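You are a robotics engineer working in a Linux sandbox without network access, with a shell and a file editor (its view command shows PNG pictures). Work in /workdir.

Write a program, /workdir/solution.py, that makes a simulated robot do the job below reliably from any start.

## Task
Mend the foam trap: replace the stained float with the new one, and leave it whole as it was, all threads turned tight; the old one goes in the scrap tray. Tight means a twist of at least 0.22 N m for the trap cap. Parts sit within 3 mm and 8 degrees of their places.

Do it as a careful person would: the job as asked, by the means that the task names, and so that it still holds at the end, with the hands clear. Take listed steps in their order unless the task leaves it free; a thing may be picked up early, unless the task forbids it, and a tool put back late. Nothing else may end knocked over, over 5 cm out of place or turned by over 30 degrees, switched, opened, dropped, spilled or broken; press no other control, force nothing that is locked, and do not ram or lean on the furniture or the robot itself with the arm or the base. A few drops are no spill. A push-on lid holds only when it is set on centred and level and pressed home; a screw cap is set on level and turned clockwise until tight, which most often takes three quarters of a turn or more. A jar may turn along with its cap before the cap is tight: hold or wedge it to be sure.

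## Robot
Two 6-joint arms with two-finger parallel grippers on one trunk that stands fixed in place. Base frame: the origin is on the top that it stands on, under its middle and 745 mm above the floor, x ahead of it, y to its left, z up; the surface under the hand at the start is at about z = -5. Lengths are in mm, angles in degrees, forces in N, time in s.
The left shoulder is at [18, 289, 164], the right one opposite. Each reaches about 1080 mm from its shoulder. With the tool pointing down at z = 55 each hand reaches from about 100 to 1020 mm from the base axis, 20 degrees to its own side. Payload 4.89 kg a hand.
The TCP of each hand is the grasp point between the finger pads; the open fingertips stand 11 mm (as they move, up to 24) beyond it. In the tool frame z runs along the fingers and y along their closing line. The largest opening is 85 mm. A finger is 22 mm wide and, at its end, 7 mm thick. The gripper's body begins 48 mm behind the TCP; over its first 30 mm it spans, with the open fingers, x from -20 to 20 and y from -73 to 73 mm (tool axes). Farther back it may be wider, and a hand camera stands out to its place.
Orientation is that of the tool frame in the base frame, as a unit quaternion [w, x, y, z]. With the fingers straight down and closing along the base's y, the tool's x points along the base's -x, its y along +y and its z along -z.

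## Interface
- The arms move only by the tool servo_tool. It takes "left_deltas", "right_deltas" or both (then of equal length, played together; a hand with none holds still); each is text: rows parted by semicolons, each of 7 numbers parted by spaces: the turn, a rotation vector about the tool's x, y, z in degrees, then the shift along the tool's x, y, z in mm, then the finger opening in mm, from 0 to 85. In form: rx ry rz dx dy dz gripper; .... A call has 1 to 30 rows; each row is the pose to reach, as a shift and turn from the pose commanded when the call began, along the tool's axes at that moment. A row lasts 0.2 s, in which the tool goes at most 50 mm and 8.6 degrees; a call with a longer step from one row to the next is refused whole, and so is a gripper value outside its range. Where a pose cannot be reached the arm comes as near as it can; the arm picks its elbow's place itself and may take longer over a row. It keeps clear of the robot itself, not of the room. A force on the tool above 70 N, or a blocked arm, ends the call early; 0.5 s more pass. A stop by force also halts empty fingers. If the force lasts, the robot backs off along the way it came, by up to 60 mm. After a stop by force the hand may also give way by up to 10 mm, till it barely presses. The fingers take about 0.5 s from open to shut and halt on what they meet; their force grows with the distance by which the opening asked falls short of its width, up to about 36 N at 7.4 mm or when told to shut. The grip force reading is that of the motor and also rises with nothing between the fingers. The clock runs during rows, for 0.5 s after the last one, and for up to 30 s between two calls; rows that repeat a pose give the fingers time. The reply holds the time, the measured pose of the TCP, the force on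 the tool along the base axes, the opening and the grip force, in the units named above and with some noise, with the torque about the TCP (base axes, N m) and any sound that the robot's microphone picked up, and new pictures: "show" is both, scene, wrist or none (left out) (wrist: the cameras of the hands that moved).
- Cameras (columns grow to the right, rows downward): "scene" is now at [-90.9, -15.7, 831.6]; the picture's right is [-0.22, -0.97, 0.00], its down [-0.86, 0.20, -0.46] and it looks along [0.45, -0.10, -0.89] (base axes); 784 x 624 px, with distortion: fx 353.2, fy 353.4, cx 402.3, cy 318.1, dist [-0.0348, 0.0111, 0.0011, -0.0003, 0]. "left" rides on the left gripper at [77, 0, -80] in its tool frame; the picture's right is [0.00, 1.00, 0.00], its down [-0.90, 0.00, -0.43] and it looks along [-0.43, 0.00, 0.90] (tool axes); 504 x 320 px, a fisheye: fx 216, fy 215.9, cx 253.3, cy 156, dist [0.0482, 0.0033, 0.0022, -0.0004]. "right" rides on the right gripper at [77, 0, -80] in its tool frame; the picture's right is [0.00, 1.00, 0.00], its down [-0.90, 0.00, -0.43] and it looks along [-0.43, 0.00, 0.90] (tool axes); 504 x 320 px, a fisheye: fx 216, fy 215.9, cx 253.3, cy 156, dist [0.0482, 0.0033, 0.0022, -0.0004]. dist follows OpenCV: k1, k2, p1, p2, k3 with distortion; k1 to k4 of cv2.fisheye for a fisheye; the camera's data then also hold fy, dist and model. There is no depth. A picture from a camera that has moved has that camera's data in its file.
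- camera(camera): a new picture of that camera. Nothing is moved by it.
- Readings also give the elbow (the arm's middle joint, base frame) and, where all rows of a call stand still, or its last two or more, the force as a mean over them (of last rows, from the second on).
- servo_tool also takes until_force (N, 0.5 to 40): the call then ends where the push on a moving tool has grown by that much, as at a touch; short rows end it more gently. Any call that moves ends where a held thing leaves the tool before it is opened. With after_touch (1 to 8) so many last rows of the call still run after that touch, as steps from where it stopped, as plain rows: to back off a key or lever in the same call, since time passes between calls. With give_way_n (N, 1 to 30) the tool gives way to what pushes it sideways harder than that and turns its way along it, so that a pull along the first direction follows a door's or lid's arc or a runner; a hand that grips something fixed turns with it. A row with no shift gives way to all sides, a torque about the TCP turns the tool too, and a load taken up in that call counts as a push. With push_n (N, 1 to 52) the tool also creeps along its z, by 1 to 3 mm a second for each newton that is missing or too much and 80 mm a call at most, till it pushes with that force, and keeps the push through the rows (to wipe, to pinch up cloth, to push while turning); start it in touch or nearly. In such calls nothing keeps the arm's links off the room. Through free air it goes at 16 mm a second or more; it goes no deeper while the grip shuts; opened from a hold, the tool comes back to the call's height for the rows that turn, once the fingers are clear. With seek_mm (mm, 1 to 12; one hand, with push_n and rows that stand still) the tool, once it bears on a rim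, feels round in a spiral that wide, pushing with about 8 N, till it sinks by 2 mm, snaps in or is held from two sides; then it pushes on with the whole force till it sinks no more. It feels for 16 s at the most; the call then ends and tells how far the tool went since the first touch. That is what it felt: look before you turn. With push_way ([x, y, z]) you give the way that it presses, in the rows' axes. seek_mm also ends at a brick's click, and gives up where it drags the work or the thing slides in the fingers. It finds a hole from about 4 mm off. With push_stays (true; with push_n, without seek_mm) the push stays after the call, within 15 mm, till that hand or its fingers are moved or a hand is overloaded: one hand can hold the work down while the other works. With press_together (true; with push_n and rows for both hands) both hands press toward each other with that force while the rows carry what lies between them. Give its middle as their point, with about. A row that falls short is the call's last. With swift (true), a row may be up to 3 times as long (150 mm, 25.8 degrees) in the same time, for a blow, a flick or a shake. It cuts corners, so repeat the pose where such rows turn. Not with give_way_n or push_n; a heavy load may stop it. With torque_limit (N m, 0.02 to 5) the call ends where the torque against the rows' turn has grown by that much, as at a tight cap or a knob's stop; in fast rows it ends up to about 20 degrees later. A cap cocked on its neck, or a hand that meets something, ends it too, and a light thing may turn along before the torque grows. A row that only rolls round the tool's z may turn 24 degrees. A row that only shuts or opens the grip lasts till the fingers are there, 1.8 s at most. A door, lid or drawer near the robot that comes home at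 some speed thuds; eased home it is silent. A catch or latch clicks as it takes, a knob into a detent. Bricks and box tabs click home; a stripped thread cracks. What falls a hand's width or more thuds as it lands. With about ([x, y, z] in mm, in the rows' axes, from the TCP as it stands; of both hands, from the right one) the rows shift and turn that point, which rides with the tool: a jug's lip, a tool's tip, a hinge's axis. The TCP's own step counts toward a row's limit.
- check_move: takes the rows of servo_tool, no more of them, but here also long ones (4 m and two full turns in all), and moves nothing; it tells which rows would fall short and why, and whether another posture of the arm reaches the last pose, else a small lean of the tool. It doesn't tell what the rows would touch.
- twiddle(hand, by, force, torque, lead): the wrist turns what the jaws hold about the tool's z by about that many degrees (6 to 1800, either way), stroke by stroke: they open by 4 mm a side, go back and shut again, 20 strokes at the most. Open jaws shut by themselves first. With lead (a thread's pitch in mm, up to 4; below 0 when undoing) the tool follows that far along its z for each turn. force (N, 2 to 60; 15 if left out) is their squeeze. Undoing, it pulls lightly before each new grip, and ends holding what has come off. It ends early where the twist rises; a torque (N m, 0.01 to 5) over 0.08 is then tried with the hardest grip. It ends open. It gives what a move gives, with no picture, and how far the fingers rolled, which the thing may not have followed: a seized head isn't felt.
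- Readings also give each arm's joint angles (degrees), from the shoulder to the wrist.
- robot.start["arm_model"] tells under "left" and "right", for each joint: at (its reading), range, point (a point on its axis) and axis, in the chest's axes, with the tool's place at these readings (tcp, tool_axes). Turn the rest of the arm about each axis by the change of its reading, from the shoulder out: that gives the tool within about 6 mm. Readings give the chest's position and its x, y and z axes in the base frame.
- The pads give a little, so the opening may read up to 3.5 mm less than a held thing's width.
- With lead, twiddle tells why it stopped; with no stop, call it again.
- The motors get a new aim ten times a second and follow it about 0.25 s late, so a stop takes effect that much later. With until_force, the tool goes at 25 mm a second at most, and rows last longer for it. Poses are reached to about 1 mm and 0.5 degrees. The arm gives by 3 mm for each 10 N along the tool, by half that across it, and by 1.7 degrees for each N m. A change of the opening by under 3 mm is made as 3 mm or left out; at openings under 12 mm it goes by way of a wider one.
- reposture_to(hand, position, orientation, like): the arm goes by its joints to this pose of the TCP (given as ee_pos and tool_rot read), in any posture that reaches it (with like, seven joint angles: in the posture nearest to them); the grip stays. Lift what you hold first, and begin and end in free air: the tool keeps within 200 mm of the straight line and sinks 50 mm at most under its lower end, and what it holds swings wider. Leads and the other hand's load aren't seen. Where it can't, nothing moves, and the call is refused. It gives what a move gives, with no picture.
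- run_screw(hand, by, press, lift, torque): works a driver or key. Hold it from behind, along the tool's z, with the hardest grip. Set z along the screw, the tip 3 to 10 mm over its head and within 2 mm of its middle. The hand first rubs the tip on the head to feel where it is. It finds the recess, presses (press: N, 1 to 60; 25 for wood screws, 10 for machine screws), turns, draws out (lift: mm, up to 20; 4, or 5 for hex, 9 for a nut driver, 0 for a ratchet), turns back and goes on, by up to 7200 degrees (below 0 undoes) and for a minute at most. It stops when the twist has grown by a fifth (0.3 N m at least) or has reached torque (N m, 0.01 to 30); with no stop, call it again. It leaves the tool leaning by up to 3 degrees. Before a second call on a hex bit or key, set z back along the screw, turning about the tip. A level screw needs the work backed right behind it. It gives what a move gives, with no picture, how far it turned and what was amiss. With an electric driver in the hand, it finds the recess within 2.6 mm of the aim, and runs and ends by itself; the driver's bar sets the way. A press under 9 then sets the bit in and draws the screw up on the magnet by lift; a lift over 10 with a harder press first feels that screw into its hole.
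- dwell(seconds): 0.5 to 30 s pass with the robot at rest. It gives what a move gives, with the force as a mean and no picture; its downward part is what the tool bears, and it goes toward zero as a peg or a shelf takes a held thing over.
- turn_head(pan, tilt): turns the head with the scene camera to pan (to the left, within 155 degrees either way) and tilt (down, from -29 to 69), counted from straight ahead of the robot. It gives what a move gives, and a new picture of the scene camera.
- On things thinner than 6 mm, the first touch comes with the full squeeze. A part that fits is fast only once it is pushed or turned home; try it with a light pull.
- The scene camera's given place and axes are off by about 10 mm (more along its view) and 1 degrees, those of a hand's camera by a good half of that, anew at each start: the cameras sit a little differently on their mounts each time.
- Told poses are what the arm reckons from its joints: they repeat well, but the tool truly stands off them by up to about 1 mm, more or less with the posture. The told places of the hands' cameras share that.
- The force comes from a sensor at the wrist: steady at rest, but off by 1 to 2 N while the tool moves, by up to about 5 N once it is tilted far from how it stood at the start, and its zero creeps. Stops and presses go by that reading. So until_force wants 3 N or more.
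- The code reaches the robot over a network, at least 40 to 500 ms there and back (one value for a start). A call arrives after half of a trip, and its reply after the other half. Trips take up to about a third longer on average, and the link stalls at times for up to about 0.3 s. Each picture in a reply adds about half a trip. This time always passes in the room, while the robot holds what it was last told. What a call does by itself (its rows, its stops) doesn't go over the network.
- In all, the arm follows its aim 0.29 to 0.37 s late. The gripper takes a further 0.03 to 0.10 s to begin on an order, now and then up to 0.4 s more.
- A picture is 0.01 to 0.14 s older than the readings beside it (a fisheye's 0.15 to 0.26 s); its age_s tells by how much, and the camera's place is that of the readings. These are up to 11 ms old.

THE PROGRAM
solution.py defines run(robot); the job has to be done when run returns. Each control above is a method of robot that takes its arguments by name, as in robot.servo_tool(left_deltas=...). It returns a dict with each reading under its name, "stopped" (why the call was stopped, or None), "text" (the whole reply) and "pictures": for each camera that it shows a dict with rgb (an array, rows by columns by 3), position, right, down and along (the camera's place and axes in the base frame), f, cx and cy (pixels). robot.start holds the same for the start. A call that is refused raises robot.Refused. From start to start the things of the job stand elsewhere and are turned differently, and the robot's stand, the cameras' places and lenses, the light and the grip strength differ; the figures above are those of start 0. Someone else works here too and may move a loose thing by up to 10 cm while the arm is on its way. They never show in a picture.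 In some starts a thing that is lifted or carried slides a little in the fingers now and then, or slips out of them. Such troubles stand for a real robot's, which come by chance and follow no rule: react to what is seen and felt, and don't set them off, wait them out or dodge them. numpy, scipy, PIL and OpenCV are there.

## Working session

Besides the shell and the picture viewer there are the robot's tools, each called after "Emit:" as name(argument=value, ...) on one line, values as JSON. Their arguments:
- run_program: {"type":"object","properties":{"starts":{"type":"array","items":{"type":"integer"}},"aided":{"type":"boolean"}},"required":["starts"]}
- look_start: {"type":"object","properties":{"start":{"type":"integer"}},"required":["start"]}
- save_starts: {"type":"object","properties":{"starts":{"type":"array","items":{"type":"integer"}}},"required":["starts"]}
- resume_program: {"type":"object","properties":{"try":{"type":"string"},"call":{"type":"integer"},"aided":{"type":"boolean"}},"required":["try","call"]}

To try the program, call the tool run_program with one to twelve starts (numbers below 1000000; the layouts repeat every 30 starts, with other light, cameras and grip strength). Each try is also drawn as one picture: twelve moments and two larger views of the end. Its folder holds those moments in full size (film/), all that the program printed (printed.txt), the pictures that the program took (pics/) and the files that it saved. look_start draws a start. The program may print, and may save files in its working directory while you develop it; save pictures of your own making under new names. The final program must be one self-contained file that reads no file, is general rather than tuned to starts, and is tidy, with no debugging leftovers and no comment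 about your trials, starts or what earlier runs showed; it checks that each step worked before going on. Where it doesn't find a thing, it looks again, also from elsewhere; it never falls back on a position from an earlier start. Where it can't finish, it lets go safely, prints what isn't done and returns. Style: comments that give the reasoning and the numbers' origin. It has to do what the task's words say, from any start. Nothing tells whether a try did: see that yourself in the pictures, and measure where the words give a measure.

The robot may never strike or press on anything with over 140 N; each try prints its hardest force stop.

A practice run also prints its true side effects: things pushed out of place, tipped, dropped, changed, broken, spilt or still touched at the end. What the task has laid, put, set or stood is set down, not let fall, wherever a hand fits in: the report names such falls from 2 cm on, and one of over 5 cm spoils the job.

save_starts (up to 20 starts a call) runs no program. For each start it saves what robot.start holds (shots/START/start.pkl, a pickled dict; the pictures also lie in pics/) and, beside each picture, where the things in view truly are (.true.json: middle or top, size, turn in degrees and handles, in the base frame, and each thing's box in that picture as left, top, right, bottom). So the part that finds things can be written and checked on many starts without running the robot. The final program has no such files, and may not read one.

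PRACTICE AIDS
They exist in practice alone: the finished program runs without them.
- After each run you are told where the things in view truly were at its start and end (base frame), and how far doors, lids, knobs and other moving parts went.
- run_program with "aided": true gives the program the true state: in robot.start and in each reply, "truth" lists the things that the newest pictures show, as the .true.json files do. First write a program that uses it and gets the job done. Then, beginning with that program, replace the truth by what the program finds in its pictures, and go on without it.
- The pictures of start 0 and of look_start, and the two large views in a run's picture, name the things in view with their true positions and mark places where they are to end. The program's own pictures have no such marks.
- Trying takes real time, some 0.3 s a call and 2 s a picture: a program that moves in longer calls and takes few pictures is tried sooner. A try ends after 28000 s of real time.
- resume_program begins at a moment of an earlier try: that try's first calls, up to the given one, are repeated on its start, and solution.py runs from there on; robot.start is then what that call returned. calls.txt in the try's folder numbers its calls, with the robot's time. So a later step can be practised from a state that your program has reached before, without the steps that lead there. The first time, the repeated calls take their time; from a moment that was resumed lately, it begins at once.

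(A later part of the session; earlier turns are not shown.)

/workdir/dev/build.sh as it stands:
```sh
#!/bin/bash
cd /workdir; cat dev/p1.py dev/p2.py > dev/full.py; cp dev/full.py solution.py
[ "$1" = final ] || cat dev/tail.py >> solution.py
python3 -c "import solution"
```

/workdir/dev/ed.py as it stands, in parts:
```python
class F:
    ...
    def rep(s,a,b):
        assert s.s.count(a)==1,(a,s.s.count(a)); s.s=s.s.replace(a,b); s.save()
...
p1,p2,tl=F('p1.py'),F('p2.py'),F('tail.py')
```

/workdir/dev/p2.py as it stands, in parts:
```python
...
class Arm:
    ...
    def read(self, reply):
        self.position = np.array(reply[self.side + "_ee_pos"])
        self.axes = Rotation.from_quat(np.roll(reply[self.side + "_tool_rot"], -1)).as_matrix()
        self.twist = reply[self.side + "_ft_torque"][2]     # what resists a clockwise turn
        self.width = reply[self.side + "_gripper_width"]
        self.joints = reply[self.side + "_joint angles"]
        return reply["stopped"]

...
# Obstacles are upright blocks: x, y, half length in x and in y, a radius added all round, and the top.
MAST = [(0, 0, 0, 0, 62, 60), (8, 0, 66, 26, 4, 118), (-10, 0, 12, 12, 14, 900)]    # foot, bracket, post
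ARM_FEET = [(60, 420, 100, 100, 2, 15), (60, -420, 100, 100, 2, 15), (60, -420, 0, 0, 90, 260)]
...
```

```bash
cd /workdir && cat dev/p1.py; cat dev/tail.py; cat dev/ed.py; ls
```

```text
"""Replace the stained float of a beer line foam trap.

The trap is a body screwed to the table, with an upright rod. The float slides
on the rod, the clear tube stands round it, and the cap is screwed onto the rod.
So: cap off, tube off, old float into the tray, new float on, tube on, cap on.

The left arm does all of it, since the tray may stand too near the right arm's
foot for that arm, and since one arm repeats its own errors. Its camera is first
calibrated on the cap's red button; from then on each part is measured just
before it is gripped, and again in the fingers before it is put anywhere.

Lengths are in mm, angles in degrees, forces in N. Sizes of things are their
nominal ones, or were measured in pictures from the calibrated hand camera.
"""
from collections import namedtuple
from contextlib import suppress
from itertools import chain, islice

import cv2
import numpy as np
from scipy.ndimage import distance_transform_edt, map_coordinates, maximum_filter1d, median_filter
from scipy.optimize import least_squares, minimize
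from scipy.spatial.transform import Rotation

UP = np.array([0.0, 0.0, 1.0])
LEVEL = np.eye(3)[:2]   # the two ways along the table

# Heights above the table in the whole trap: the foot of each part, the rod's end.
TUBE_SEAT, FLOAT_SEAT, CAP_SEAT, ROD_TOP = 40.0, 49.0, 125.0, 139.0
BUTTON = 28.3           # the middle of the red that shows of the cap's button, above the cap's foot
PITCH, TURNS = 1.5, 3   # of the thread on the rod's end, which holds the cap
TIGHT = 0.22            # N m, as asked
SAG = 28.0              # a part can slide down between the pads by about this much and still be held
TRAY, TRAY_FLOOR = (110.0, 100.0, 22.0), 3.5
LEAFLET_SIZE, LEAFLET_LEAN = (420.0, 305.0), 30.0
BENCH = ((-120.0, 680.0), (-500.0, 600.0))  # x and y between which things are sought
MAT = np.array([78.0, 110.0, 90.0])     # each picture is scaled to give the mat this colour


class Trouble(Exception):
    """A step has failed in spite of retries."""


class Retake(Exception):
    """The part is out of the fingers before it is in its place."""


# --------------------------------------------------------------------- geometry

def turn(vector):
    """The matrix of a rotation vector in degrees."""
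    return Rotation.from_rotvec(vector, degrees=True).as_matrix()


def turn_vector(matrix):
    return Rotation.from_matrix(matrix).as_rotvec(degrees=True)


def heading(azimuth):
    return np.array([np.cos(np.radians(azimuth)), np.sin(np.radians(azimuth)), 0.0])


def azimuth_of(vector):
    return np.degrees(np.arctan2(vector[1], vector[0]))


def apart(a, b):
    """Distance seen from above."""
    return np.linalg.norm(np.asarray(a)[..., :2] - np.asarray(b)[..., :2], axis=-1)


def facing(azimuth, tilt):
    """Tool axes: fingers down, camera toward `azimuth`, then the fingers swung that way by `tilt`.

    A positive tilt thus brings the camera over what the fingers hold.
    """
    x = heading(azimuth)
    return np.column_stack([x, np.cross(-UP, x), -UP]) @ turn([0, tilt, 0])


def rings(*profile):
    """Points round a turned part, from (radius, height) pairs."""
    a = np.linspace(0, 2 * np.pi, 48, endpoint=False)
    return np.vstack([np.c_[r * np.cos(a), r * np.sin(a), np.full(a.size, h)] for r, h in profile])


def box(length, width, *heights):
    """The corners of a rectangle at these heights."""
    return np.array([(x * length, y * width, z) for x in (-0.5, 0.5) for y in (-0.5, 0.5) for z in heights])


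def bench_grid(step, z):
    x, y = np.meshgrid(np.arange(*BENCH[0], step), np.arange(*BENCH[1], step), indexing="ij")
    return np.stack([x, y, np.full(x.shape, z)], -1)


def on_bench(point):
    return all(low < value < high for value, (low, high) in zip(point, BENCH))


def leaflet_frame(leaflet, points):
    """Points as seen from the middle of the leaflet's foot: across it, up its face, out of its face."""
    return (points - leaflet.foot) @ leaflet.axes


def fingertip(opening):
    """How far the tips stand beyond the TCP: they swing on an arc from 24 (shut) to 11 (open)."""
    return 24.0 - 13.0 * (opening / 85.0) ** 2.5


# --------------------------------------------------------------------- pictures

class View:
    """A picture, with its camera model and with colours evened out by those of the mat."""

    def __init__(self, picture, mount_error=(0.0,) * 6, leaflet=None):
        self.picture, self.leaflet = picture, leaflet
        self.focal = np.array([picture["f"], picture.get("fy", picture["f"])])
        self.centre = np.array([picture["cx"], picture["cy"]])
        self.remount(mount_error)

        # The lens as a table: angle off the axis against radius in the picture.
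        k = picture.get("dist", np.zeros(5))
        if picture.get("model") == "fisheye":
            a = np.linspace(0, 1.6, 400)
            radii = a * (1 + k[0] * a**2 + k[1] * a**4 + k[2] * a**6 + k[3] * a**8)
        else:
            a = np.linspace(0, 1.2, 400)
            t = np.tan(a)
            radii = t * (1 + k[0] * t**2 + k[1] * t**4 + k[4] * t**6)
        self.angles, self.radii = a, radii

        rgb = cv2.GaussianBlur(np.asarray(picture["rgb"], np.float32), (0, 0), 0.7)
        rows, columns = np.indices(rgb.shape[:2])
        # The fisheye's picture ends in black at 1.15 focal lengths from its middle.
        off_middle = np.hypot(columns - self.centre[0], rows - self.centre[1])
        self.open = (off_middle < 1.13 * self.focal[0]).astype(np.uint8)

        red, green, blue = np.moveaxis(rgb * (MAT / self.mat_colour(rgb)).astype(np.float32), -1, 0)
        pale = red + blue - 1.2 * green
        self.channel = {"red": red, "hole": -red, "dark": -green, "pale": pale, "bore": -pale,
                        "warm": np.minimum(red - blue, 2.5 * (green - blue))}
        warm = (red > 1.15 * green) & (red > 1.7 * blue) & (green > 1.25 * blue)
        mat = (green > 1.22 * red) & (green > 1.1 * blue) & (green > 55)
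        # Through the clear tube the mat still looks green, but paler than it does round about.
        mat_alone = np.where(mat, pale, MAT @ [1, -1.2, 1]).clip(0, 255).astype(np.uint8)
        clear = (pale > cv2.medianBlur(mat_alone, 151) + 12.0) & (green > 1.15 * red) & (green > 95)
        self.mask = {"red": (red > 1.35 * green) & (red > 1.25 * blue) & (red > 45) & ~warm,
                     "warm": warm & (red > 30),
                     "dark": (green < 75) & (red < 1.2 * green) & (green < 1.13 * blue),
                     "paper": (red > 110) & (green > 120) & (blue > 110),
                     "clear": clear,
                     "mat": mat}

    def mat_colour(self, rgb):
        """The median of the greener half of what the picture shows of the bench."""
        px = self.project(bench_grid(15, 0.0))
        columns, rows = px[self.shows(px)].astype(int).T
        seen = rgb[rows, columns] if len(rows) > 20 else rgb.reshape(-1, 3)
        greenness = 2 * seen[:, 1] - seen[:, 0] - seen[:, 2]
        return np.maximum(np.median(seen[greenness >= np.median(greenness)], axis=0), 1.0)

    def remount(self, error):
        """Correct the camera's told place by a shift and a turn in its own axes."""
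        told = np.column_stack([self.picture[key] for key in ("right", "down", "along")])
        self.eye = self.picture["position"] + told @ error[:3]
        self.axes = told @ turn(error[3:])

    def project(self, points):
        local = (points - self.eye) @ self.axes
        off_axis = np.maximum(np.hypot(local[..., :1], local[..., 1:2]), 1e-9)
        radius = np.interp(np.arctan2(off_axis, local[..., 2:]), self.angles, self.radii)
        return self.centre + self.focal * local[..., :2] * radius / off_axis

    def place(self, px, z):
        """Where the rays through these pixels meet the level plane at height z."""
        flat = (px - self.centre) / self.focal
        radius = np.maximum(np.linalg.norm(flat, axis=-1, keepdims=True), 1e-9)
        angle = np.interp(radius, self.radii, self.angles)
        ray = np.concatenate([flat * np.sin(angle) / radius, np.cos(angle)], -1) @ self.axes.T
        return self.eye + ray * (z - self.eye[2]) / np.minimum(ray[..., 2:], -1e-3)

    def scale(self, point):
        """Pixels to a millimetre at this point."""
        return self.focal[0] / np.linalg.norm(point - self.eye)

    @staticmethod
    def sample(image, px):
        return map_coordinates(image.astype(np.float32, copy=False), [px[..., 1], px[..., 0]], order=1)

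    def shows(self, px):
        return self.sample(self.open, px) > 0.99

    def covered(self, points):
        """The pixels that this convex body covers."""
        hull = cv2.convexHull(np.round(16 * self.project(points)).astype(np.int32))
        return cv2.fillConvexPoly(np.zeros_like(self.open), hull, 1, shift=4) > 0

    def hide(self, points):
        """Leave out of all searches what this convex body covers."""
        self.open[self.covered(points)] = 0

    def share(self, colour, points):
        """The share of these points, as far as they are in view, that has this colour."""
        px = self.project(points)
        px = px[self.shows(px)]
        return self.sample(self.mask[colour], px).mean() if len(px) else 0.0

    def could_see(self, point):
        """False off the bench and in line with the leaflet, whose pictures look like the real parts."""
        if self.leaflet is not None:
            near, far = (leaflet_frame(self.leaflet, p) for p in (self.eye, point))
            if near[2] > max(far[2], 0):
                across, upward, _ = near + (far - near) * near[2] / (near[2] - far[2])
                if abs(across) < LEAFLET_SIZE[0] / 2 and 0 < upward < LEAFLET_SIZE[1]:
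                    return False
        return on_bench(point)

    def blobs(self, colour, z):
        """Patches of a colour, taken to lie at height z: middle, width in mm, pixels."""
        count, labels, stats, middles = cv2.connectedComponentsWithStats(self.open * self.mask[colour])
        for i in range(1, count):
            middle = self.place(middles[i], z)
            if stats[i, cv2.CC_STAT_AREA] >= 5 and self.could_see(middle):
                width = 2 * np.sqrt(stats[i, cv2.CC_STAT_AREA] / np.pi) / self.scale(middle)
                yield middle, width, np.argwhere(labels == i)[:, ::-1].astype(float)


# ------------------------------------------------------------------------ parts

Place = namedtuple("Place", "foot axes")    # the middle of a part's underside; its axis is axes[:, 2]
Outline = namedtuple("Outline", "points channel least_step")    # `channel` falls outward across it


def upright(foot):
    return Place(np.array(foot, float), np.eye(3))


class Part:
    """A turned part: its shape, its looks, how it is gripped, and where it was last known to be."""

    symmetric = True        # either end may be up
    tilts = (0,)            # of the hand that takes it off the trap or puts it on, best first
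    slack = 4.0             # how far off its height in the fingers may be after a look

    def __init__(self, name):
        self.name = name
        self.place = None
        self.mounted = False    # it is on the trap, not on the table

    def point(self, height, place=None):
        foot, axes = place or self.place
        return foot + height * axes[:, 2]

    def middle(self, place=None):
        return self.point(self.height / 2, place)

    def hull(self, place=None):
        foot, axes = place or self.place
        return foot + rings((self.radius, 0), (self.radius, self.height)) @ axes.T

    def stands(self):
        return self.place.axes[2, 2] > 0.9

    def patches(self, view, floor):
        """The middles of patches that have its colour and roughly its size."""
        return [middle for middle, width, px in view.blobs(self.colour, floor + self.radius)
                if 1.4 * self.radius < width < 1.3 * np.hypot(2 * self.radius, self.height)
                and self.has_shade(view, px)]

    def has_shade(self, view, px):
        return True


class Cap(Part):
    radius, height, seat, colour, symmetric = 27.0, 29.0, CAP_SEAT, "dark", False
    grip_height = 17.5      # the fingertips then end just above the tube, which is only 2 mm narrower
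    body = rings((27, 5), (27, 23), (21, 0))
    # Its lower edge merges with its shadow, so the button alone is measured.
    outlines = [Outline(rings((5.5, 29)), "red", 20)]

    def guesses(self, view, floor):
        button = find_button(view, floor + BUTTON)
        return [] if button is None else [view.place(button, floor + BUTTON)]


class Tube(Part):
    radius, height, seat, colour = 26.0, 90.0, TUBE_SEAT, "clear"
    grip_height = 66.0      # deeper, its rim would meet the fingers' links
    body = rings((22, 0), (22, 90))     # what looks pale of it when it lies
    # When it stands, only its cut upper edge shows well, as a pale ring.
    outlines = [Outline(rings((25.8, 90)), "pale", 4.5), Outline(rings((22.5, 90)), "bore", 4.5)]

    def guesses(self, view, floor):
        return pale_rings(view, floor + self.height, 24.5)


class Float(Part):
    radius, height, seat, colour = 17.0, 33.0, FLOAT_SEAT, "warm"
    grip_height = 18.0
    tilts = (40, 30, 55)    # below 25 degrees the palm meets the rod before the pads have a good hold
    slack = SAG             # the tilted hand's camera looks along its axis, and can't tell its height
    body = rings((13, 0), (17, 4), (17, 29), (13, 33))
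    outlines = [Outline(body, "warm", 10), Outline(rings((4.2, 33)), "hole", 10)]

    def __init__(self, name, stained):
        super().__init__(name)
        self.stained = stained

    def has_shade(self, view, px):
        """The lit side of the new float has a red of about 200, that of the stained one about 90."""
        return (np.percentile(view.sample(view.channel["red"], px), 85) < 140) == self.stained

    def guesses(self, view, floor):
        return self.patches(view, floor)


def find_edges(view, outline, place, reach):
    """Seek an outline's edge within `reach` pixels of where `place` puts it.

    Gives the part's points for which one was found, the edge's pixels, its
    normals, and the number of points in view.
    """
    def project(points):
        return view.project(place.foot + points @ place.axes.T)

    order = cv2.convexHull(project(outline.points).astype(np.float32), returnPoints=False)[:, 0]
    corners = outline.points[np.r_[order, order[0]]]
    run = np.r_[0, np.cumsum(np.linalg.norm(np.diff(project(corners), axis=0), axis=1))]
    evenly = np.linspace(0, run[-1], 48, endpoint=False)
    points = np.column_stack([np.interp(evenly, run, column) for column in corners.T])

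    px = project(points)
    normals = (np.roll(px, -1, 0) - np.roll(px, 1, 0))[:, ::-1] * [1, -1]
    normals /= np.maximum(np.linalg.norm(normals, axis=1, keepdims=True), 1e-9)
    normals *= np.sign(np.sum(normals * (px - px.mean(0))))
    across = normals[:, None]
    probes = px[:, None] + np.linspace(-reach, reach, 41)[:, None] * across
    channel = view.channel[outline.channel]
    steps = (view.sample(channel, probes - across) - view.sample(channel, probes + across)) * view.shows(probes)
    best = steps.argmax(1)
    in_view = view.shows(px)
    found = in_view & (steps.max(1) > outline.least_step) & (best > 0) & (best < 40)
    return points[found], probes[np.arange(48), best][found], normals[found], in_view.sum()


def fit(view, part, place, ways):
    """Shift a part along these ways until its outlines lie on the picture's edges.

    Gives the place, and the share of the outlines in view that bears it out.
    """
    def misses(amounts):
        return np.sum((view.project(place.foot + amounts @ ways + points @ place.axes.T) - px) * normals, 1)

    for reach in (5, 3, 2.5):
        *edges, in_view = zip(*(find_edges(view, outline, place, reach) for outline in part.outlines))
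        points, px, normals = map(np.vstack, edges)
        if len(points) < 16:
            return place, 0.0
        result = least_squares(misses, np.zeros(len(ways)), loss="cauchy", f_scale=reach / 3, ftol=1e-4)
        place = place._replace(foot=place.foot + result.x @ ways)
    return place, np.sum(np.abs(result.fun) < 1.4) / max(sum(in_view), 34 * len(in_view))


def cover(views, colour, body, middle, azimuths):
    """Slide and turn a convex body, from near `middle`, until it best covers a patch of this colour.

    Gives its place, and the overlap (1 at best). Where neither the colour nor the mat
    shows, something may be in the way, so covering that counts little against it.
    """
    maps = []
    for view in views:
        near = view.covered(middle + rings(*[(1.7 * np.abs(body).max(), z) for z in (body.min(0)[2], body.max(0)[2])]))
        patch = view.mask[colour] & near & (view.open > 0)
        maps.append((view, patch, np.where(patch, 0.0, np.where(view.mask["mat"] * view.open, 1.0, 0.3))))

    def placed(change):
        return Place(middle + [*change[:2], 0], turn(change[2] * UP))

    def mismatch(change):
        foot, axes = placed(change)
        shares = []
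        for view, patch, against in maps:
            covered = view.covered(foot + body @ axes.T)
            shares.append(np.count_nonzero(patch & covered) / (np.count_nonzero(patch) + against[covered].sum() + 1))
        return 1 - np.mean(shares)

    simplex = np.vstack([np.zeros(3), np.diag([8, 8, 20])])
    results = [minimize(mismatch, simplex[0], method="Nelder-Mead",
                        options={"initial_simplex": simplex + [0, 0, azimuth], "xatol": 0.4, "fatol": 0.01})
               for azimuth in azimuths]
    best = min(results, key=lambda result: result.fun)
    return placed(best.x), 1 - best.fun


# --------------------------------------------------------------- finding things

def find_button(view, z):
    """The pixel at the middle of the cap's button: an 11 mm red spot amid black, at height z.

    Farther out there must be mat, or the tray; the leaflet's printed button lies amid paper.
    """
    for middle, width, px in view.blobs("red", z):
        near, far = middle + rings((14, -6), (20, -6)), middle + rings((38, 0), (55, 0))
        if 7 < width < 16 and view.share("dark", near) > 0.75 and view.share("mat", far) + view.share("red", far) > 0.2:
            # The lit top alone counts, not the dim side: weigh by what lies over half its red.
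            span = int(np.ceil(9 * view.scale(middle)))
            window = np.round(px.mean(0)) + np.mgrid[-span:span + 1, -span:span + 1].reshape(2, -1).T
            if view.shows(window).all():
                red = view.sample(view.channel["red"], window)
                low, high = np.percentile(red, [30, 92])
                return np.average(window, axis=0, weights=np.clip((red - low) / (high - low) - 0.3, 0, 0.4))
    return None


def find_tray(view, table):
    """The tray's place: a red patch that fills a rectangle of the tray's size."""
    for middle, width, _ in view.blobs("red", table + TRAY[2] / 2):
        if width > 70:
            place, overlap = cover([view], "red", box(*TRAY[:2], 0), middle, (0, 60, 120))
            if overlap > 0.7:
                return place._replace(foot=place.foot - TRAY[2] / 2 * UP)
    return None


def find_leaflet(view, table):
    """The leaflet's place: paper must lie just inside its foot and lower sides, and none just outside."""
    paper = cv2.GaussianBlur(view.mask["paper"].astype(np.float32), (0, 0), 1.5)
    half = LEAFLET_SIZE[0] / 2

    def border(inset):
        return np.array([(x, inset, 0) for x in np.linspace(-0.9, 0.9, 10) * half]
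                        + [(side * (half - inset), y, 0) for side in (-1, 1) for y in (20, 70, 120)])

    feet = bench_grid(7, table).reshape(-1, 1, 3)
    feet = feet[feet[:, 0, 0] > 200]
    best, found = 0.35, None
    for azimuth in np.arange(-60, 61, 2.5):
        axes = turn((azimuth - 90) * UP) @ turn([90 - LEAFLET_LEAN, 0, 0])
        inside, outside = (view.sample(paper, view.project(feet + border(inset) @ axes.T)) for inset in (10, -10))
        score = (inside - outside).mean(1)
        if score.max() > best:
            best, found = score.max(), Place(feet[score.argmax(), 0], axes)
    return found


def pale_rings(view, z, radius):
    """The likeliest middles of a pale ring of this radius that lies level at height z."""
    step = 1.5
    grid = bench_grid(step, z)
    px = view.project(grid)
    flat = view.sample(view.channel["pale"], px)
    # A thin bright line, capped so that a faint whole ring beats a strong arc.
    line = np.clip(flat - cv2.GaussianBlur(flat, (0, 0), 2.5), -6, 6) * view.shows(px)
    off = step * np.hypot(*np.mgrid[-22:23, -22:23]) - radius
    on, beside = np.abs(off) < 1.4, (np.abs(off) > 3) & (np.abs(off) < 6)
    score = cv2.filter2D(line, -1, (on / on.sum() - beside / beside.sum()).astype(np.float32))
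    peaks = (score == cv2.dilate(score, np.ones((9, 9)))) & (score > 2.5)
    return [point for point in grid[peaks][np.argsort(-score[peaks])] if view.could_see(point)][:4]


def find_standing(view, part, floor, near=None):
    """The place of a part that stands upright at height `floor`, or None.

    Clutter can bear out nearly half of an outline. Less will do where only one place is in question.
    """
    fits = [fit(view, part, upright([*guess[:2], floor]), LEVEL)
            for guess in part.guesses(view, floor) if near is None or apart(guess, near) < 45]
    place, support = max(fits, key=lambda result: result[1], default=(None, 0.0))
    return place if support > (0.55 if near is None else 0.3) else None


def find_fallen(views, part, spot):
    """The place of a part that lies on its side, or on its head, near this spot of the table; or None."""
    rests = [(turn([0, 90, 0]), part.radius, range(0, 180 if part.symmetric else 360, 45))]
    if not part.symmetric:
        rests.append((turn([0, 180, 0]), part.height / 2, [0]))
    best, found = 0.6, None
    for tipped, height, azimuths in rests:
        body = (part.body - part.height / 2 * UP) @ tipped.T
        (middle, axes), overlap = cover(views, part.colour, body, spot + height * UP, azimuths)
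        if overlap > best:
            best, found = overlap, Place(middle - part.height / 2 * axes @ tipped[:, 2], axes @ tipped)
    return found


def crossing(rays):
    """The point nearest to these rays (eye, point on the ray), and by how much it misses them."""
    def misses(point):
        return np.ravel([np.cross(point - eye, on - eye) / np.linalg.norm(on - eye) for eye, on in rays])

    result = least_squares(misses, rays[0][1])
    return result.x, np.linalg.norm(result.fun)


def calibrate(sightings, button):
    """The hand camera's mounting error and the button's true place, from (view, pixel) pairs.

    Weak priors (the 5 mm and half a degree told of the mount, against 0.2 px of noise) steady the fit.
    """
    def misses(unknowns):
        for view, _ in sightings:
            view.remount(unknowns[:6])
        seen = [view.project(unknowns[6:]) - px for view, px in sightings]
        return np.r_[np.ravel(seen), 0.03 * unknowns[:3], 0.4 * unknowns[3:6]]

    rough = least_squares(misses, np.r_[np.zeros(6), button])
    result = least_squares(misses, rough.x, loss="soft_l1", f_scale=0.4)
    return result.x[:6], result.x[6:], np.sqrt(np.mean(result.fun[:-6] ** 2))


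# ======== practice-only logging and watchdog ========
import time as _time, pickle as _pickle
np.set_printoptions(suppress=True, precision=1, linewidth=200)
_run = run
_print = print; _LINES = []
import sys as _sys, traceback as _tb
def print(*a):
    _LINES.append(" ".join(str(x) for x in a))
    if _sys.exc_info()[0] not in (None, Trouble, Retake): _LINES.append(_tb.format_exc()[-700:].strip())
_N = {"cap": "trap cap", "tube": "sight tube"}
class _Spy:
    def __init__(s, r): s._r = r; s.start = r.start; s.Refused = r.Refused; s.n = 0; s.truth = {}; s.t0 = _time.time(); s.clock = 0; s.npic = 0
    def __getattr__(s, name):
        def f(**k):
            s.n += 1
            if s.n > 1500 or s.clock > 1800: raise KeyboardInterrupt("watchdog")
            r = getattr(s._r, name)(**k)
            s.clock = r.get("clock", s.clock)
            if name == "camera": s.truth = {t["name"]: t for t in r.get("truth") or [] if "centre" in t}; s.npic += 1
            odd = {a: b for a, b in r.items() if not a.startswith(("left", "right", "chest", "head", "every", "stopped")) and a not in ("text", "truth", "pictures", "clock", "stopped", "taken")}
            if name != "check_move" and (r["stopped"] and "as much as was asked" not in r["stopped"] or odd):
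                print(f"   [{s.n} {s.clock:.0f}s] {name}", (r["stopped"] or "").replace("the force on the tool changed by as much as was asked", "TOUCH").split("; the commanded")[0], r.get("left_ee_pos"), r.get("left_ft_force"), "w", r.get("left_gripper_width"), odd or "")
            return r
        return f
_LOOKS = []
def _wrap(name, after):
    old = getattr(Job, name)
    def new(self, *a, **k):
        out = old(self, *a, **k); after(self, out, *a); return out
    setattr(Job, name, new)
def _true(j, part):
    return j.robot.truth.get(_N.get(part.name, part.name))
def _tag(j): return f"[{j.robot.n} {j.robot.clock:.0f}s pic{j.robot.npic - 1}]"
def _hold(j, out, *a):
    if not j.held: return print(_tag(j), "no hold")
    p = j.held; t = _true(j, p); c = j.carried()
    print(_tag(j), "hold", p.name, "slid %.1f" % out, "az", np.array(j.arm.aim[1:]), "mid_t", p.middle(j.hold), "h %.1f" % j.foot_height(), "w", j.arm.width, "" if j.square else "UNSQUARE",
          *(("ERR", p.middle(c) - t["centre"], "tt", t["tilt"]) if t else ()))
def _found(what):
    def f(j, out, p, *a):
        t = _true(j, p)
        print(_tag(j), what, p.name, "" if out is None else out, "M" if p.mounted else "", p.middle() - [0, 0, j.table], "" if p.stands() else p.place.axes[:, 2], *(("ERR", p.middle() - t["centre"], "tt", t["tilt"]) if t else ()))
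    return f
def _look(j, view, *a):
    _LOOKS.append(dict(pic={k: v for k, v in view.picture.items()}, mount=j.mount_error, leaflet=j.leaflet and tuple(j.leaflet), table=j.table, trap=j.trap, pos=j.arm.position, axes=j.arm.axes, width=j.arm.width,
                       held=j.held and j.held.name, hold=j.hold and tuple(j.hold), truth=j.robot.truth, call=j.robot.n, mounted=[p.name for p in j.parts if p.mounted], tray=j.tray and tuple(j.tray)))
_wrap("look", _look); _wrap("check_hold", _hold); _wrap("find", _found("found")); _wrap("inspect", _found("inspect")); _wrap("examine", _found("examine"))
_wrap("survey", lambda j, o: print(_tag(j), "survey trap", j.trap, "mount", j.mount_error, "tray", j.tray.foot, "new", j.new.place.foot, "leaflet", j.leaflet and j.leaflet.foot, *(("ERR", j.cap.middle() - _true(j, j.cap)["centre"]) if _true(j, j.cap) else ())))
_wrap("land", lambda j, o, h, *a: print(_tag(j), "land", o, "over %.1f" % (j.foot_height() - h)))
_wrap("reach_for", lambda j, o, p, *a: o or print(_tag(j), "reach failed", p.name))
_wrap("close_on", lambda j, o, p: o or print(_tag(j), "close failed", p.name))
_wrap("turn_home", lambda j, o, *a: o and print(_tag(j), "TIGHT az %.1f twist %.2f" % (j.arm.aim.azimuth, j.arm.twist)))
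_wrap("screw", lambda j, o, *a: o and print(_tag(j), "screw az %.1f twist %.2f" % (j.arm.aim.azimuth, j.arm.twist)))
def run(robot):
    try: _run(_Spy(robot))
    finally: _pickle.dump(_LOOKS, open("looks.pkl", "wb")); _print(*[l for l in _LINES if l[:1] not in " ["], sep="\n"); open("log.txt", "w").write("\n".join(_LINES) + "\n")
class F:
    def __init__(s,f): s.f='/workdir/dev/'+f; s.s=open(s.f).read()
    def rep(s,a,b):
        assert s.s.count(a)==1,(a,s.s.count(a)); s.s=s.s.replace(a,b); s.save()
    def span(s,a,b,new):
        i=s.s.index(a); j=s.s.index(b,i); s.s=s.s[:i]+new+s.s[j:]; s.save()
    def save(s): open(s.f,'w').write(s.s)
p1,p2,tl=F('p1.py'),F('p2.py'),F('tail.py')
dev
pics
runs
shots
solution.py
start0
```

```bash
cd /workdir && python3 - <<'E'
exec(open('/workdir/dev/ed.py').read())
p2.rep("MAST = [(0, 0, 0, 0, 62, 60)","MAST = [(0, 0, 0, 0, 54, 60)")
E
dev/build.sh && ls runs | tail -5
```

```text
031_start108
031_start109
031_start110
031_start111
032_start104
```

Emit:
run_program(starts=[104,134], aided=true)

```text
start 104: the program ran to its end; ended at 574 s after 337 calls; force stops 0; side effects: none; picture: runs/033_start104/film.png
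truly, at the start (base frame, mm): new float middle [7.0, 64.0, 13.0], turned -135.0 degrees; sight tube middle [150.0, 17.0, 81.0], turned -84.0 degrees; trap cap middle [150.0, 17.0, 136.0], turned -84.0 degrees; stained float middle [150.0, 17.0, 62.0], turned -84.0 degrees; scrap tray top [165.0, -133.0, 0.0], turned -83.0 degrees; leaflet middle [341.0, 158.0, 72.0], turned -40.0 degrees; scrap tray middle [165.0, -133.0, 7.0], turned -83.0 degrees; beer line spares box middle [604.0, -411.0, 41.0], turned -77.0 degrees
truly, at the end (base frame, mm): new float middle [7.0, 64.0, 13.0], turned -135.0 degrees; sight tube middle [149.0, 17.0, 81.0], turned -84.0 degrees; trap cap middle [467.0, -247.0, 23.0], turned 45.0 degrees; stained float middle [150.0, 17.0, 62.0], turned -84.0 degrees; scrap tray top [165.0, -133.0, 0.0], turned -83.0 degrees; beer line spares box middle [605.0, -415.0, 41.0], turned -76.0 degrees; scrap tray middle [165.0, -133.0, 7.0], turned -83.0 degrees
The cap has slipped out of the fingers.
The cap has slipped out of the fingers.
Stopped: the cap doesn't come to its place. Not done: taking the cap off; taking the tube off; scrapping the stained float; putting the new float on the rod; putting the tube back; screwing the cap on tight; making sure that the stained float is still in the tray.

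start 134: the program ran to its end; ended at 569 s after 287 calls; force stops 0; side effects: none; picture: runs/033_start134/film.png
truly, at the start (base frame, mm): new float middle [130.0, 158.0, 13.0], turned -111.0 degrees; sight tube middle [150.0, 17.0, 81.0], turned -84.0 degrees; trap cap middle [150.0, 17.0, 136.0], turned -84.0 degrees; stained float middle [150.0, 17.0, 62.0], turned -84.0 degrees; scrap tray top [165.0, -133.0, 0.0], turned -83.0 degrees; leaflet middle [349.0, 222.0, 72.0], turned -56.0 degrees; beer line spares box middle [604.0, -411.0, 41.0], turned -77.0 degrees
truly, at the end (base frame, mm): new float middle [149.0, 17.0, 62.0], turned -112.0 degrees; sight tube middle [150.0, 16.0, 81.0], turned -85.0 degrees; trap cap middle [150.0, 17.0, 136.0], turned 152.0 degrees; stained float middle [159.0, -140.0, 17.0], turned -84.0 degrees; scrap tray top [165.0, -133.0, 0.0], turned -83.0 degrees; scrap tray middle [165.0, -133.0, 7.0], turned -83.0 degrees
The trap is whole and tight with the new float in it; the stained one is in the tray.
```

```bash
cd /workdir && cat dev/lg.sh; dev/lg.sh 033 104 | cut -c1-230 | head -120
```

```text
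#!/bin/bash
# lg.sh run start...
r=$1; shift
for s in "$@"; do echo "=== $r $s"; sed -e 's/servo_tool stopped in row //; s/ (left hand)//; s/az\/tilt //; s/truetilt/tt/; s/array//g; s/  */ /g' /workdir/runs/${r}_start$s/log.txt | awk '/^ seen/{s=$0;next}{print $0 s; s=""}' | cut -c1-230; done
=== 033 104
[29 48s pic7] survey trap [150.4 16.4 -4. ] mount [ 3.5 -1.4 3.4 -0.8 -0.4 0.1] tray [ 165.3 -133.6 -4. ] new [ 6.9 63.6 -4. ] leaflet [300. 46. -4.] ERR [ 0.4 -0.6 -0.5]
 [78 170s] 7: the held thing left the tool [150.2, 16.1, 190.5] [0.4, -0.2, -0.4] w 2.2 
The cap has slipped out of the fingers.
[85 178s pic9] inspect cap True M [150.4 16.4 144.1] ERR [ 0.4 -0.6 0.1] tt 0
[85 178s pic9] found cap M [150.4 16.4 144.1] ERR [ 0.4 -0.6 0.1] tt 0
[111 233s pic10] hold cap slid 0.0 az [281.6 0. ] mid_t [ 0.3 0. 13.2] h 167.2 w 54.0 ERR [ 0.1 -0.7 -0.2] tt 0
 [114 236s] 9: the held thing left the tool [206.2, -31.5, 182.5] [0.0, 0.2, 0.0] w 0.0 
The cap has slipped out of the fingers.
[131 253s pic14] examine cap True [ 492.6 -328.4 14.5] [ 0. 0. -1.] ERR [ 0.6 -0.4 -0.5] tt 180
[131 253s pic14] found cap [ 492.6 -328.4 14.5] [ 0. 0. -1.] ERR [ 0.6 -0.4 -0.5] tt 180
 [139 269s] servo_tool [488.5, -326.1, 22.3] [0.9, 0.7, 0.5] w 85.3 {'the left forearm leant on something, up to 49 N': '', 'hardest press of base, trunk or arm so far': '49 N'}
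 [140 270s] servo_tool [488.5, -326.1, 22.4] [0.9, 0.8, 0.8] w 85.3 {'hardest press of base, trunk or arm so far': '49 N'}
 [141 272s] servo_tool [488.3, -326.2, 22.5] [1.6, 1.1, 2.9] w 54.0 {'hardest press of base, trunk or arm so far': '49 N'}
 [142 274s] servo_tool [488.7, -325.9, 49.9] [1.4, 0.7, -0.3] w 54.0 {'hardest press of base, trunk or arm so far': '49 N'}
[143 274s pic15] hold cap slid 0.0 az [150. -30.] mid_t [ 1.9 -0. 12.8] h 27.3 w 54.0 UNSQUARE ERR [ 0.9 -0.3 -0.1] tt 180
 [148 281s] servo_tool [439.4, -280.8, 50.3] [1.8, -1.1, 1.6] w 54.0 {'hardest press of base, trunk or arm so far': '49 N'}
 [149 282s] servo_tool [439.5, -281.2, 88.8] [1.8, -1.0, 1.4] w 54.0 {'hardest press of base, trunk or arm so far': '49 N'}
 [150 283s] servo_tool [439.4, -281.2, 88.6] [1.5, -0.8, 1.6] w 54.0 {'hardest press of base, trunk or arm so far': '49 N'}
[151 283s pic16] hold cap slid 0.0 az [30. 60.] mid_t [ 1.9 -0. 12.8] h 60.9 w 54.0 UNSQUARE ERR [ 0.8 -0.1 -0.2] tt 90
 [152 289s] servo_tool [439.6, -281.4, 42.5] [1.6, -1.4, 1.6] w 54.0 {'hardest press of base, trunk or arm so far': '49 N'}
 [153 292s] 10: TOUCH [439.7, -280.9, 28.1] [2.4, -1.0, 3.7] w 54.0 {'hardest press of base, trunk or arm so far': '49 N'}
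[153 292s pic16] land True over 0.4
 [154 293s] servo_tool [439.7, -280.9, 28.1] [1.9, -0.8, 2.5] w 70.9 {'hardest press of base, trunk or arm so far': '49 N'}
 [156 298s] servo_tool [449.4, -275.0, 166.5] [0.1, -0.4, -0.1] w 70.9 {'hardest press of base, trunk or arm so far': '49 N'}
 [159 300s] servo_tool [492.2, -254.1, 131.6] [0.2, -0.1, 0.1] w 70.9 {'hardest press of base, trunk or arm so far': '49 N'}
 [162 304s] servo_tool [423.4, -235.7, 131.4] [0.7, 0.0, -0.4] w 70.9 {'hardest press of base, trunk or arm so far': '49 N'}
 [165 309s] servo_tool [405.8, -304.3, 130.7] [0.4, 0.4, 0.0] w 70.9 {'hardest press of base, trunk or arm so far': '49 N'}
[166 309s pic20] examine cap True [ 452.3 -277.1 27. ] [0.8 0.5 0. ] ERR [ 1.3 -0.1 -0. ] tt 90
[166 309s pic20] found cap [ 452.3 -277.1 27. ] [0.8 0.5 0. ] ERR [ 1.3 -0.1 -0. ] tt 90
 [169 312s] servo_tool [451.9, -277.2, 121.2] [0.0, 0.2, -0.1] w 85.0 {'hardest press of base, trunk or arm so far': '49 N'}
 [170 313s] servo_tool [451.8, -277.2, 121.3] [-0.1, 0.2, -0.3] w 85.0 {'hardest press of base, trunk or arm so far': '49 N'}
 [171 314s] servo_tool [451.8, -277.2, 121.3] [0.0, 0.1, -0.1] w 85.0 {'hardest press of base, trunk or arm so far': '49 N'}
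 [172 315s] servo_tool [452.6, -277.0, 120.6] [-0.1, 0.4, 0.0] w 85.0 {'hardest press of base, trunk or arm so far': '49 N'}
 [173 320s] servo_tool [452.3, -277.3, 32.9] [0.1, 0.4, 0.3] w 85.0 {'hardest press of base, trunk or arm so far': '49 N'}
 [174 321s] servo_tool [452.3, -277.3, 33.0] [0.3, 0.3, 0.3] w 85.0 {'hardest press of base, trunk or arm so far': '49 N'}
 [175 323s] servo_tool [452.3, -277.3, 33.2] [0.0, 0.3, 0.2] w 54.0 {'hardest press of base, trunk or arm so far': '49 N'}
 [176 325s] servo_tool [452.2, -277.4, 60.3] [0.3, 0.2, -0.9] w 54.0 {'hardest press of base, trunk or arm so far': '49 N'}
[177 325s pic21] hold cap slid 0.0 az [213. 0.] mid_t [-0.1 -0. 10.2] h 27.1 w 54.0 UNSQUARE ERR [1.3 0.6 0.1] tt 90
 [180 330s] servo_tool [450.5, -275.5, 93.9] [0.7, -0.1, -0.6] w 54.0 {'hardest press of base, trunk or arm so far': '49 N'}
 [181 331s] servo_tool [450.5, -275.4, 93.8] [0.8, 0.2, -0.9] w 54.0 {'hardest press of base, trunk or arm so far': '49 N'}
 [182 332s] servo_tool [450.2, -275.3, 94.2] [0.7, 0.1, -0.8] w 54.0 {'hardest press of base, trunk or arm so far': '49 N'}
 [183 334s] servo_tool [449.2, -274.4, 94.0] [0.4, -0.2, -0.3] w 54.0 {'hardest press of base, trunk or arm so far': '49 N'}
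 [184 335s] servo_tool [450.7, -275.3, 94.0] [0.4, 0.2, -0.1] w 54.0 {'hardest press of base, trunk or arm so far': '49 N'}
[185 335s pic22] hold cap slid 0.0 az [135. -0.] mid_t [-0.1 -0. 10.2] h 60.8 w 54.0 UNSQUARE ERR [ 1.7 -0.4 -0.2] tt 90
 [186 340s] servo_tool [450.1, -274.8, 48.6] [0.2, 0.3, -0.1] w 54.0 {'hardest press of base, trunk or arm so far': '49 N'}
 [187 343s] 11: TOUCH [450.1, -275.0, 32.7] [0.4, 0.1, 0.7] w 54.0 {'hardest press of base, trunk or arm so far': '49 N'}
[187 343s pic22] land True over -0.5
 [188 345s] servo_tool [450.1, -275.0, 32.7] [0.4, 0.4, 0.0] w 70.9 {'hardest press of base, trunk or arm so far': '49 N'}
 [190 348s] servo_tool [450.2, -275.3, 166.2] [0.2, 0.2, -0.8] w 70.9 {'hardest press of base, trunk or arm so far': '49 N'}
 [193 350s] servo_tool [427.0, -231.1, 131.5] [0.6, 0.1, 0.1] w 70.9 {'hardest press of base, trunk or arm so far': '49 N'}
 [196 355s] servo_tool [497.7, -231.4, 131.0] [0.7, -0.1, 0.0] w 70.9 {'hardest press of base, trunk or arm so far': '49 N'}
 [199 360s] servo_tool [438.3, -291.3, 130.6] [0.7, 0.1, 0.2] w 70.9 {'hardest press of base, trunk or arm so far': '49 N'}
 [200 362s] servo_tool [427.1, -302.2, 131.1] [0.3, 1.0, -0.1] w 70.9 {'hardest press of base, trunk or arm so far': '49 N'}
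[201 362s pic26] examine cap True [ 461. -263.8 27. ] [ 0.7 -0.7 0. ] ERR [ 1. 0.2 -0. ] tt 90
[201 362s pic26] found cap [ 461. -263.8 27. ] [ 0.7 -0.7 0. ] ERR [ 1. 0.2 -0. ] tt 90
 [204 368s] servo_tool [460.7, -263.6, 121.1] [1.0, 0.1, -0.2] w 85.0 {'hardest press of base, trunk or arm so far': '49 N'}
 [205 369s] servo_tool [460.7, -263.6, 121.3] [0.6, -0.2, -0.3] w 85.0 {'hardest press of base, trunk or arm so far': '49 N'}
 [206 374s] servo_tool [460.9, -264.1, 33.7] [0.4, 0.3, 0.3] w 85.0 {'hardest press of base, trunk or arm so far': '49 N'}
 [207 375s] servo_tool [460.9, -264.1, 33.8] [0.5, 0.3, 0.2] w 85.0 {'hardest press of base, trunk or arm so far': '49 N'}
 [208 376s] servo_tool [460.9, -264.1, 34.1] [-0.3, 0.5, 2.6] w 53.6 {'hardest press of base, trunk or arm so far': '49 N'}
 [209 379s] servo_tool [460.9, -263.5, 61.1] [0.4, 0.3, -0.5] w 53.6 {'hardest press of base, trunk or arm so far': '49 N'}
[210 379s pic27] hold cap slid 0.0 az [134.5 0. ] mid_t [ 0.1 -0.1 11.1] h 27.0 w 53.6 UNSQUARE ERR [ 0.8 -0.5 -0. ] tt 90
 [213 381s] servo_tool [464.8, -260.4, 95.7] [1.1, 0.4, -0.8] w 53.6 {'hardest press of base, trunk or arm so far': '49 N'}
 [214 382s] servo_tool [464.7, -260.4, 95.5] [0.7, 0.4, -0.9] w 53.6 {'hardest press of base, trunk or arm so far': '49 N'}
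 [215 384s] servo_tool [464.7, -260.4, 95.5] [0.9, 0.2, -1.0] w 53.6 {'hardest press of base, trunk or arm so far': '49 N'}
 [216 385s] servo_tool [465.6, -259.6, 95.3] [0.6, 0.0, -0.9] w 53.6 {'hardest press of base, trunk or arm so far': '49 N'}
 [217 386s] servo_tool [465.6, -259.7, 95.0] [0.8, 0.4, -0.6] w 53.6 {'hardest press of base, trunk or arm so far': '49 N'}
[218 386s pic28] hold cap slid 0.0 az [135. 0.3] mid_t [ 0.1 -0.1 11.1] h 60.9 w 53.6 UNSQUARE ERR [ 1.5 -0.7 -0.1] tt 90
 [219 392s] servo_tool [465.2, -259.4, 49.2] [0.9, 0.7, -0.1] w 53.6 {'hardest press of base, trunk or arm so far': '49 N'}
 [220 395s] 11: TOUCH [465.5, -259.6, 33.9] [0.7, -0.1, 0.5] w 53.6 {'hardest press of base, trunk or arm so far': '49 N'}
[220 395s pic28] land True over -0.2
 [221 396s] servo_tool [465.5, -259.6, 33.8] [0.8, 0.3, 0.2] w 70.9 {'hardest press of base, trunk or arm so far': '49 N'}
 [223 399s] servo_tool [465.1, -259.7, 165.5] [0.2, 0.2, 0.1] w 70.9 {'hardest press of base, trunk or arm so far': '49 N'}
 [226 402s] servo_tool [438.9, -219.6, 131.0] [0.3, 0.0, 0.5] w 70.6 {'hardest press of base, trunk or arm so far': '49 N'}
 [229 406s] servo_tool [509.8, -219.6, 130.9] [0.3, 0.2, 0.0] w 70.6 {'hardest press of base, trunk or arm so far': '49 N'}
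 [232 412s] servo_tool [449.6, -279.7, 131.3] [0.3, 0.5, -0.1] w 70.9 {'hardest press of base, trunk or arm so far': '49 N'}
 [233 414s] servo_tool [438.9, -290.5, 130.5] [0.9, 0.2, 0.3] w 70.9 {'hardest press of base, trunk or arm so far': '49 N'}
[234 414s pic32] examine cap True [ 471.8 -252.8 27. ] [ 0.7 -0.7 0. ] ERR [0.8 0.2 1. ] tt 90
[234 414s pic32] found cap [ 471.8 -252.8 27. ] [ 0.7 -0.7 0. ] ERR [0.8 0.2 1. ] tt 90
 [237 419s] servo_tool [472.1, -253.3, 120.9] [0.9, 0.3, 0.2] w 85.0 {'hardest press of base, trunk or arm so far': '49 N'}
 [238 420s] servo_tool [472.0, -253.4, 121.0] [0.6, 0.1, -0.1] w 85.0 {'hardest press of base, trunk or arm so far': '49 N'}
 [239 421s] servo_tool [472.1, -252.0, 121.1] [0.7, 0.2, 0.0] w 85.0 {'hardest press of base, trunk or arm so far': '49 N'}
 [240 423s] servo_tool [471.1, -253.0, 120.8] [0.6, 0.4, -0.1] w 85.0 {'hardest press of base, trunk or arm so far': '49 N'}
 [241 424s] servo_tool [471.2, -253.0, 120.9] [0.8, 0.3, -0.2] w 85.0 {'hardest press of base, trunk or arm so far': '49 N'}
 [242 428s] servo_tool [471.7, -252.2, 33.0] [0.8, 0.5, 0.1] w 84.2 {'hardest press of base, trunk or arm so far': '49 N'}
 [243 430s] servo_tool [471.7, -252.2, 33.1] [0.7, 0.2, 0.3] w 84.2 {'hardest press of base, trunk or arm so far': '49 N'}
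 [244 431s] servo_tool [471.9, -252.6, 32.6] [0.8, 0.3, 0.2] w 85.0 {'hardest press of base, trunk or arm so far': '49 N'}
 [245 432s] servo_tool [471.9, -252.3, 32.2] [0.7, 0.3, 0.2] w 85.0 {'hardest press of base, trunk or arm so far': '49 N'}
 [246 433s] servo_tool [471.9, -252.5, 33.3] [0.3, 0.2, -0.3] w 85.0 {'hardest press of base, trunk or arm so far': '49 N'}
 [247 435s] servo_tool [472.0, -252.5, 33.7] [0.0, 0.8, 2.2] w 51.8 {'hardest press of base, trunk or arm so far': '49 N'}
 [248 437s] servo_tool [471.7, -252.3, 60.9] [0.7, 0.0, -0.7] w 51.8 {'hardest press of base, trunk or arm so far': '49 N'}
[249 437s pic33] hold cap slid 0.0 az [135.3 0. ] mid_t [-0. -0. 10.7] h 27.2 w 51.8 UNSQUARE ERR [ 0.7 -0.4 1.2] tt 90
 [252 440s] servo_tool [465.5, -245.0, 94.9] [0.9, 0.1, -0.8] w 51.8 {'hardest press of base, trunk or arm so far': '49 N'}
 [253 441s] servo_tool [465.5, -245.0, 94.8] [0.9, 0.1, -1.1] w 51.8 {'hardest press of base, trunk or arm so far': '49 N'}
 [254 442s] servo_tool [465.5, -245.0, 94.8] [0.8, -0.2, -0.9] w 51.8 {'hardest press of base, trunk or arm so far': '49 N'}
 [255 443s] servo_tool [464.4, -244.8, 94.9] [0.6, -0.1, -0.5] w 51.8 {'hardest press of base, trunk or arm so far': '49 N'}
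 [256 445s] servo_tool [464.3, -244.8, 94.7] [1.0, 0.0, -0.8] w 51.8 {'hardest press of base, trunk or arm so far': '49 N'}
[257 445s pic34] hold cap slid 0.0 az [135. -0.] mid_t [-0. -0. 10.7] h 61.0 w 51.8 UNSQUARE ERR [0.4 0.2 1. ] tt 90
 [258 450s] servo_tool [464.5, -244.9, 48.5] [0.5, -0.2, -0.7] w 51.8 {'hardest press of base, trunk or arm so far': '49 N'}
 [259 453s] 10: TOUCH [464.6, -245.2, 33.9] [0.7, -0.1, 0.4] w 51.8 {'hardest press of base, trunk or arm so far': '49 N'}
[259 453s pic34] land True over 0.2
 [260 455s] servo_tool [464.6, -245.2, 33.9] [0.7, -0.1, -0.3] w 70.6 {'hardest press of base, trunk or arm so far': '49 N'}
 [262 458s] servo_tool [464.6, -245.4, 165.6] [0.2, 0.2, -0.3] w 70.6 {'hardest press of base, trunk or arm so far': '49 N'}
 [265 460s] servo_tool [432.3, -212.1, 130.9] [0.4, -0.3, 0.4] w 70.6 {'hardest press of base, trunk or arm so far': '49 N'}
 [268 465s] servo_tool [503.6, -212.3, 130.9] [0.5, 0.0, -0.1] w 70.6 {'hardest press of base, trunk or arm so far': '49 N'}
 [271 470s] servo_tool [443.6, -272.1, 130.8] [0.9, 0.2, -0.2] w 70.6 {'hardest press of base, trunk or arm so far': '49 N'}
 [272 472s] servo_tool [432.6, -282.4, 130.6] [0.5, 0.6, -0.5] w 70.6 {'hardest press of base, trunk or arm so far': '49 N'}
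[273 472s pic38] examine cap True [ 465.2 -245. 27. ] [ 0.7 -0.7 0. ] ERR [ 1.2 -0. 1. ] tt 90
[273 472s pic38] found cap [ 465.2 -245. 27. ] [ 0.7 -0.7 0. ] ERR [ 1.2 -0. 1. ] tt 90
 [276 478s] servo_tool [465.5, -245.3, 120.7] [0.5, -0.1, -0.2] w 84.2 {'hardest press of base, trunk or arm so far': '49 N'}
 [277 479s] servo_tool [465.4, -245.4, 120.7] [0.3, 0.0, 0.0] w 84.2 {'hardest press of base, trunk or arm so far': '49 N'}
 [278 483s] servo_tool [465.2, -245.5, 33.0] [0.9, 0.3, 0.4] w 84.2 {'hardest press of base, trunk or arm so far': '49 N'}
 [279 485s] servo_tool [465.2, -245.5, 33.1] [0.6, 0.1, 0.5] w 84.2 {'hardest press of base, trunk or arm so far': '49 N'}
 [280 486s] servo_tool [465.3, -244.4, 32.8] [0.7, 0.2, 0.0] w 84.2 {'hardest press of base, trunk or arm so far': '49 N'}
 [281 487s] servo_tool [465.1, -245.7, 32.8] [0.6, 0.1, -0.2] w 84.2 {'hardest press of base, trunk or arm so far': '49 N'}
 [282 488s] servo_tool [465.5, -244.9, 33.0] [0.4, 0.0, 0.5] w 84.2 {'hardest press of base, trunk or arm so far': '49 N'}
 [283 490s] servo_tool [465.4, -244.9, 33.5] [0.8, 0.0, 0.0] w 51.8 {'hardest press of base, trunk or arm so far': '49 N'}
 [284 492s] servo_tool [464.9, -244.9, 60.8] [0.9, -0.5, -0.5] w 51.8 {'hardest press of base, trunk or arm so far': '49 N'}
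[285 492s pic39] hold cap slid 0.0 az [134.4 0. ] mid_t [ 0.1 -0.1 10.5] h 27.3 w 51.8 UNSQUARE ERR [0.8 0.1 0.3] tt 90
```

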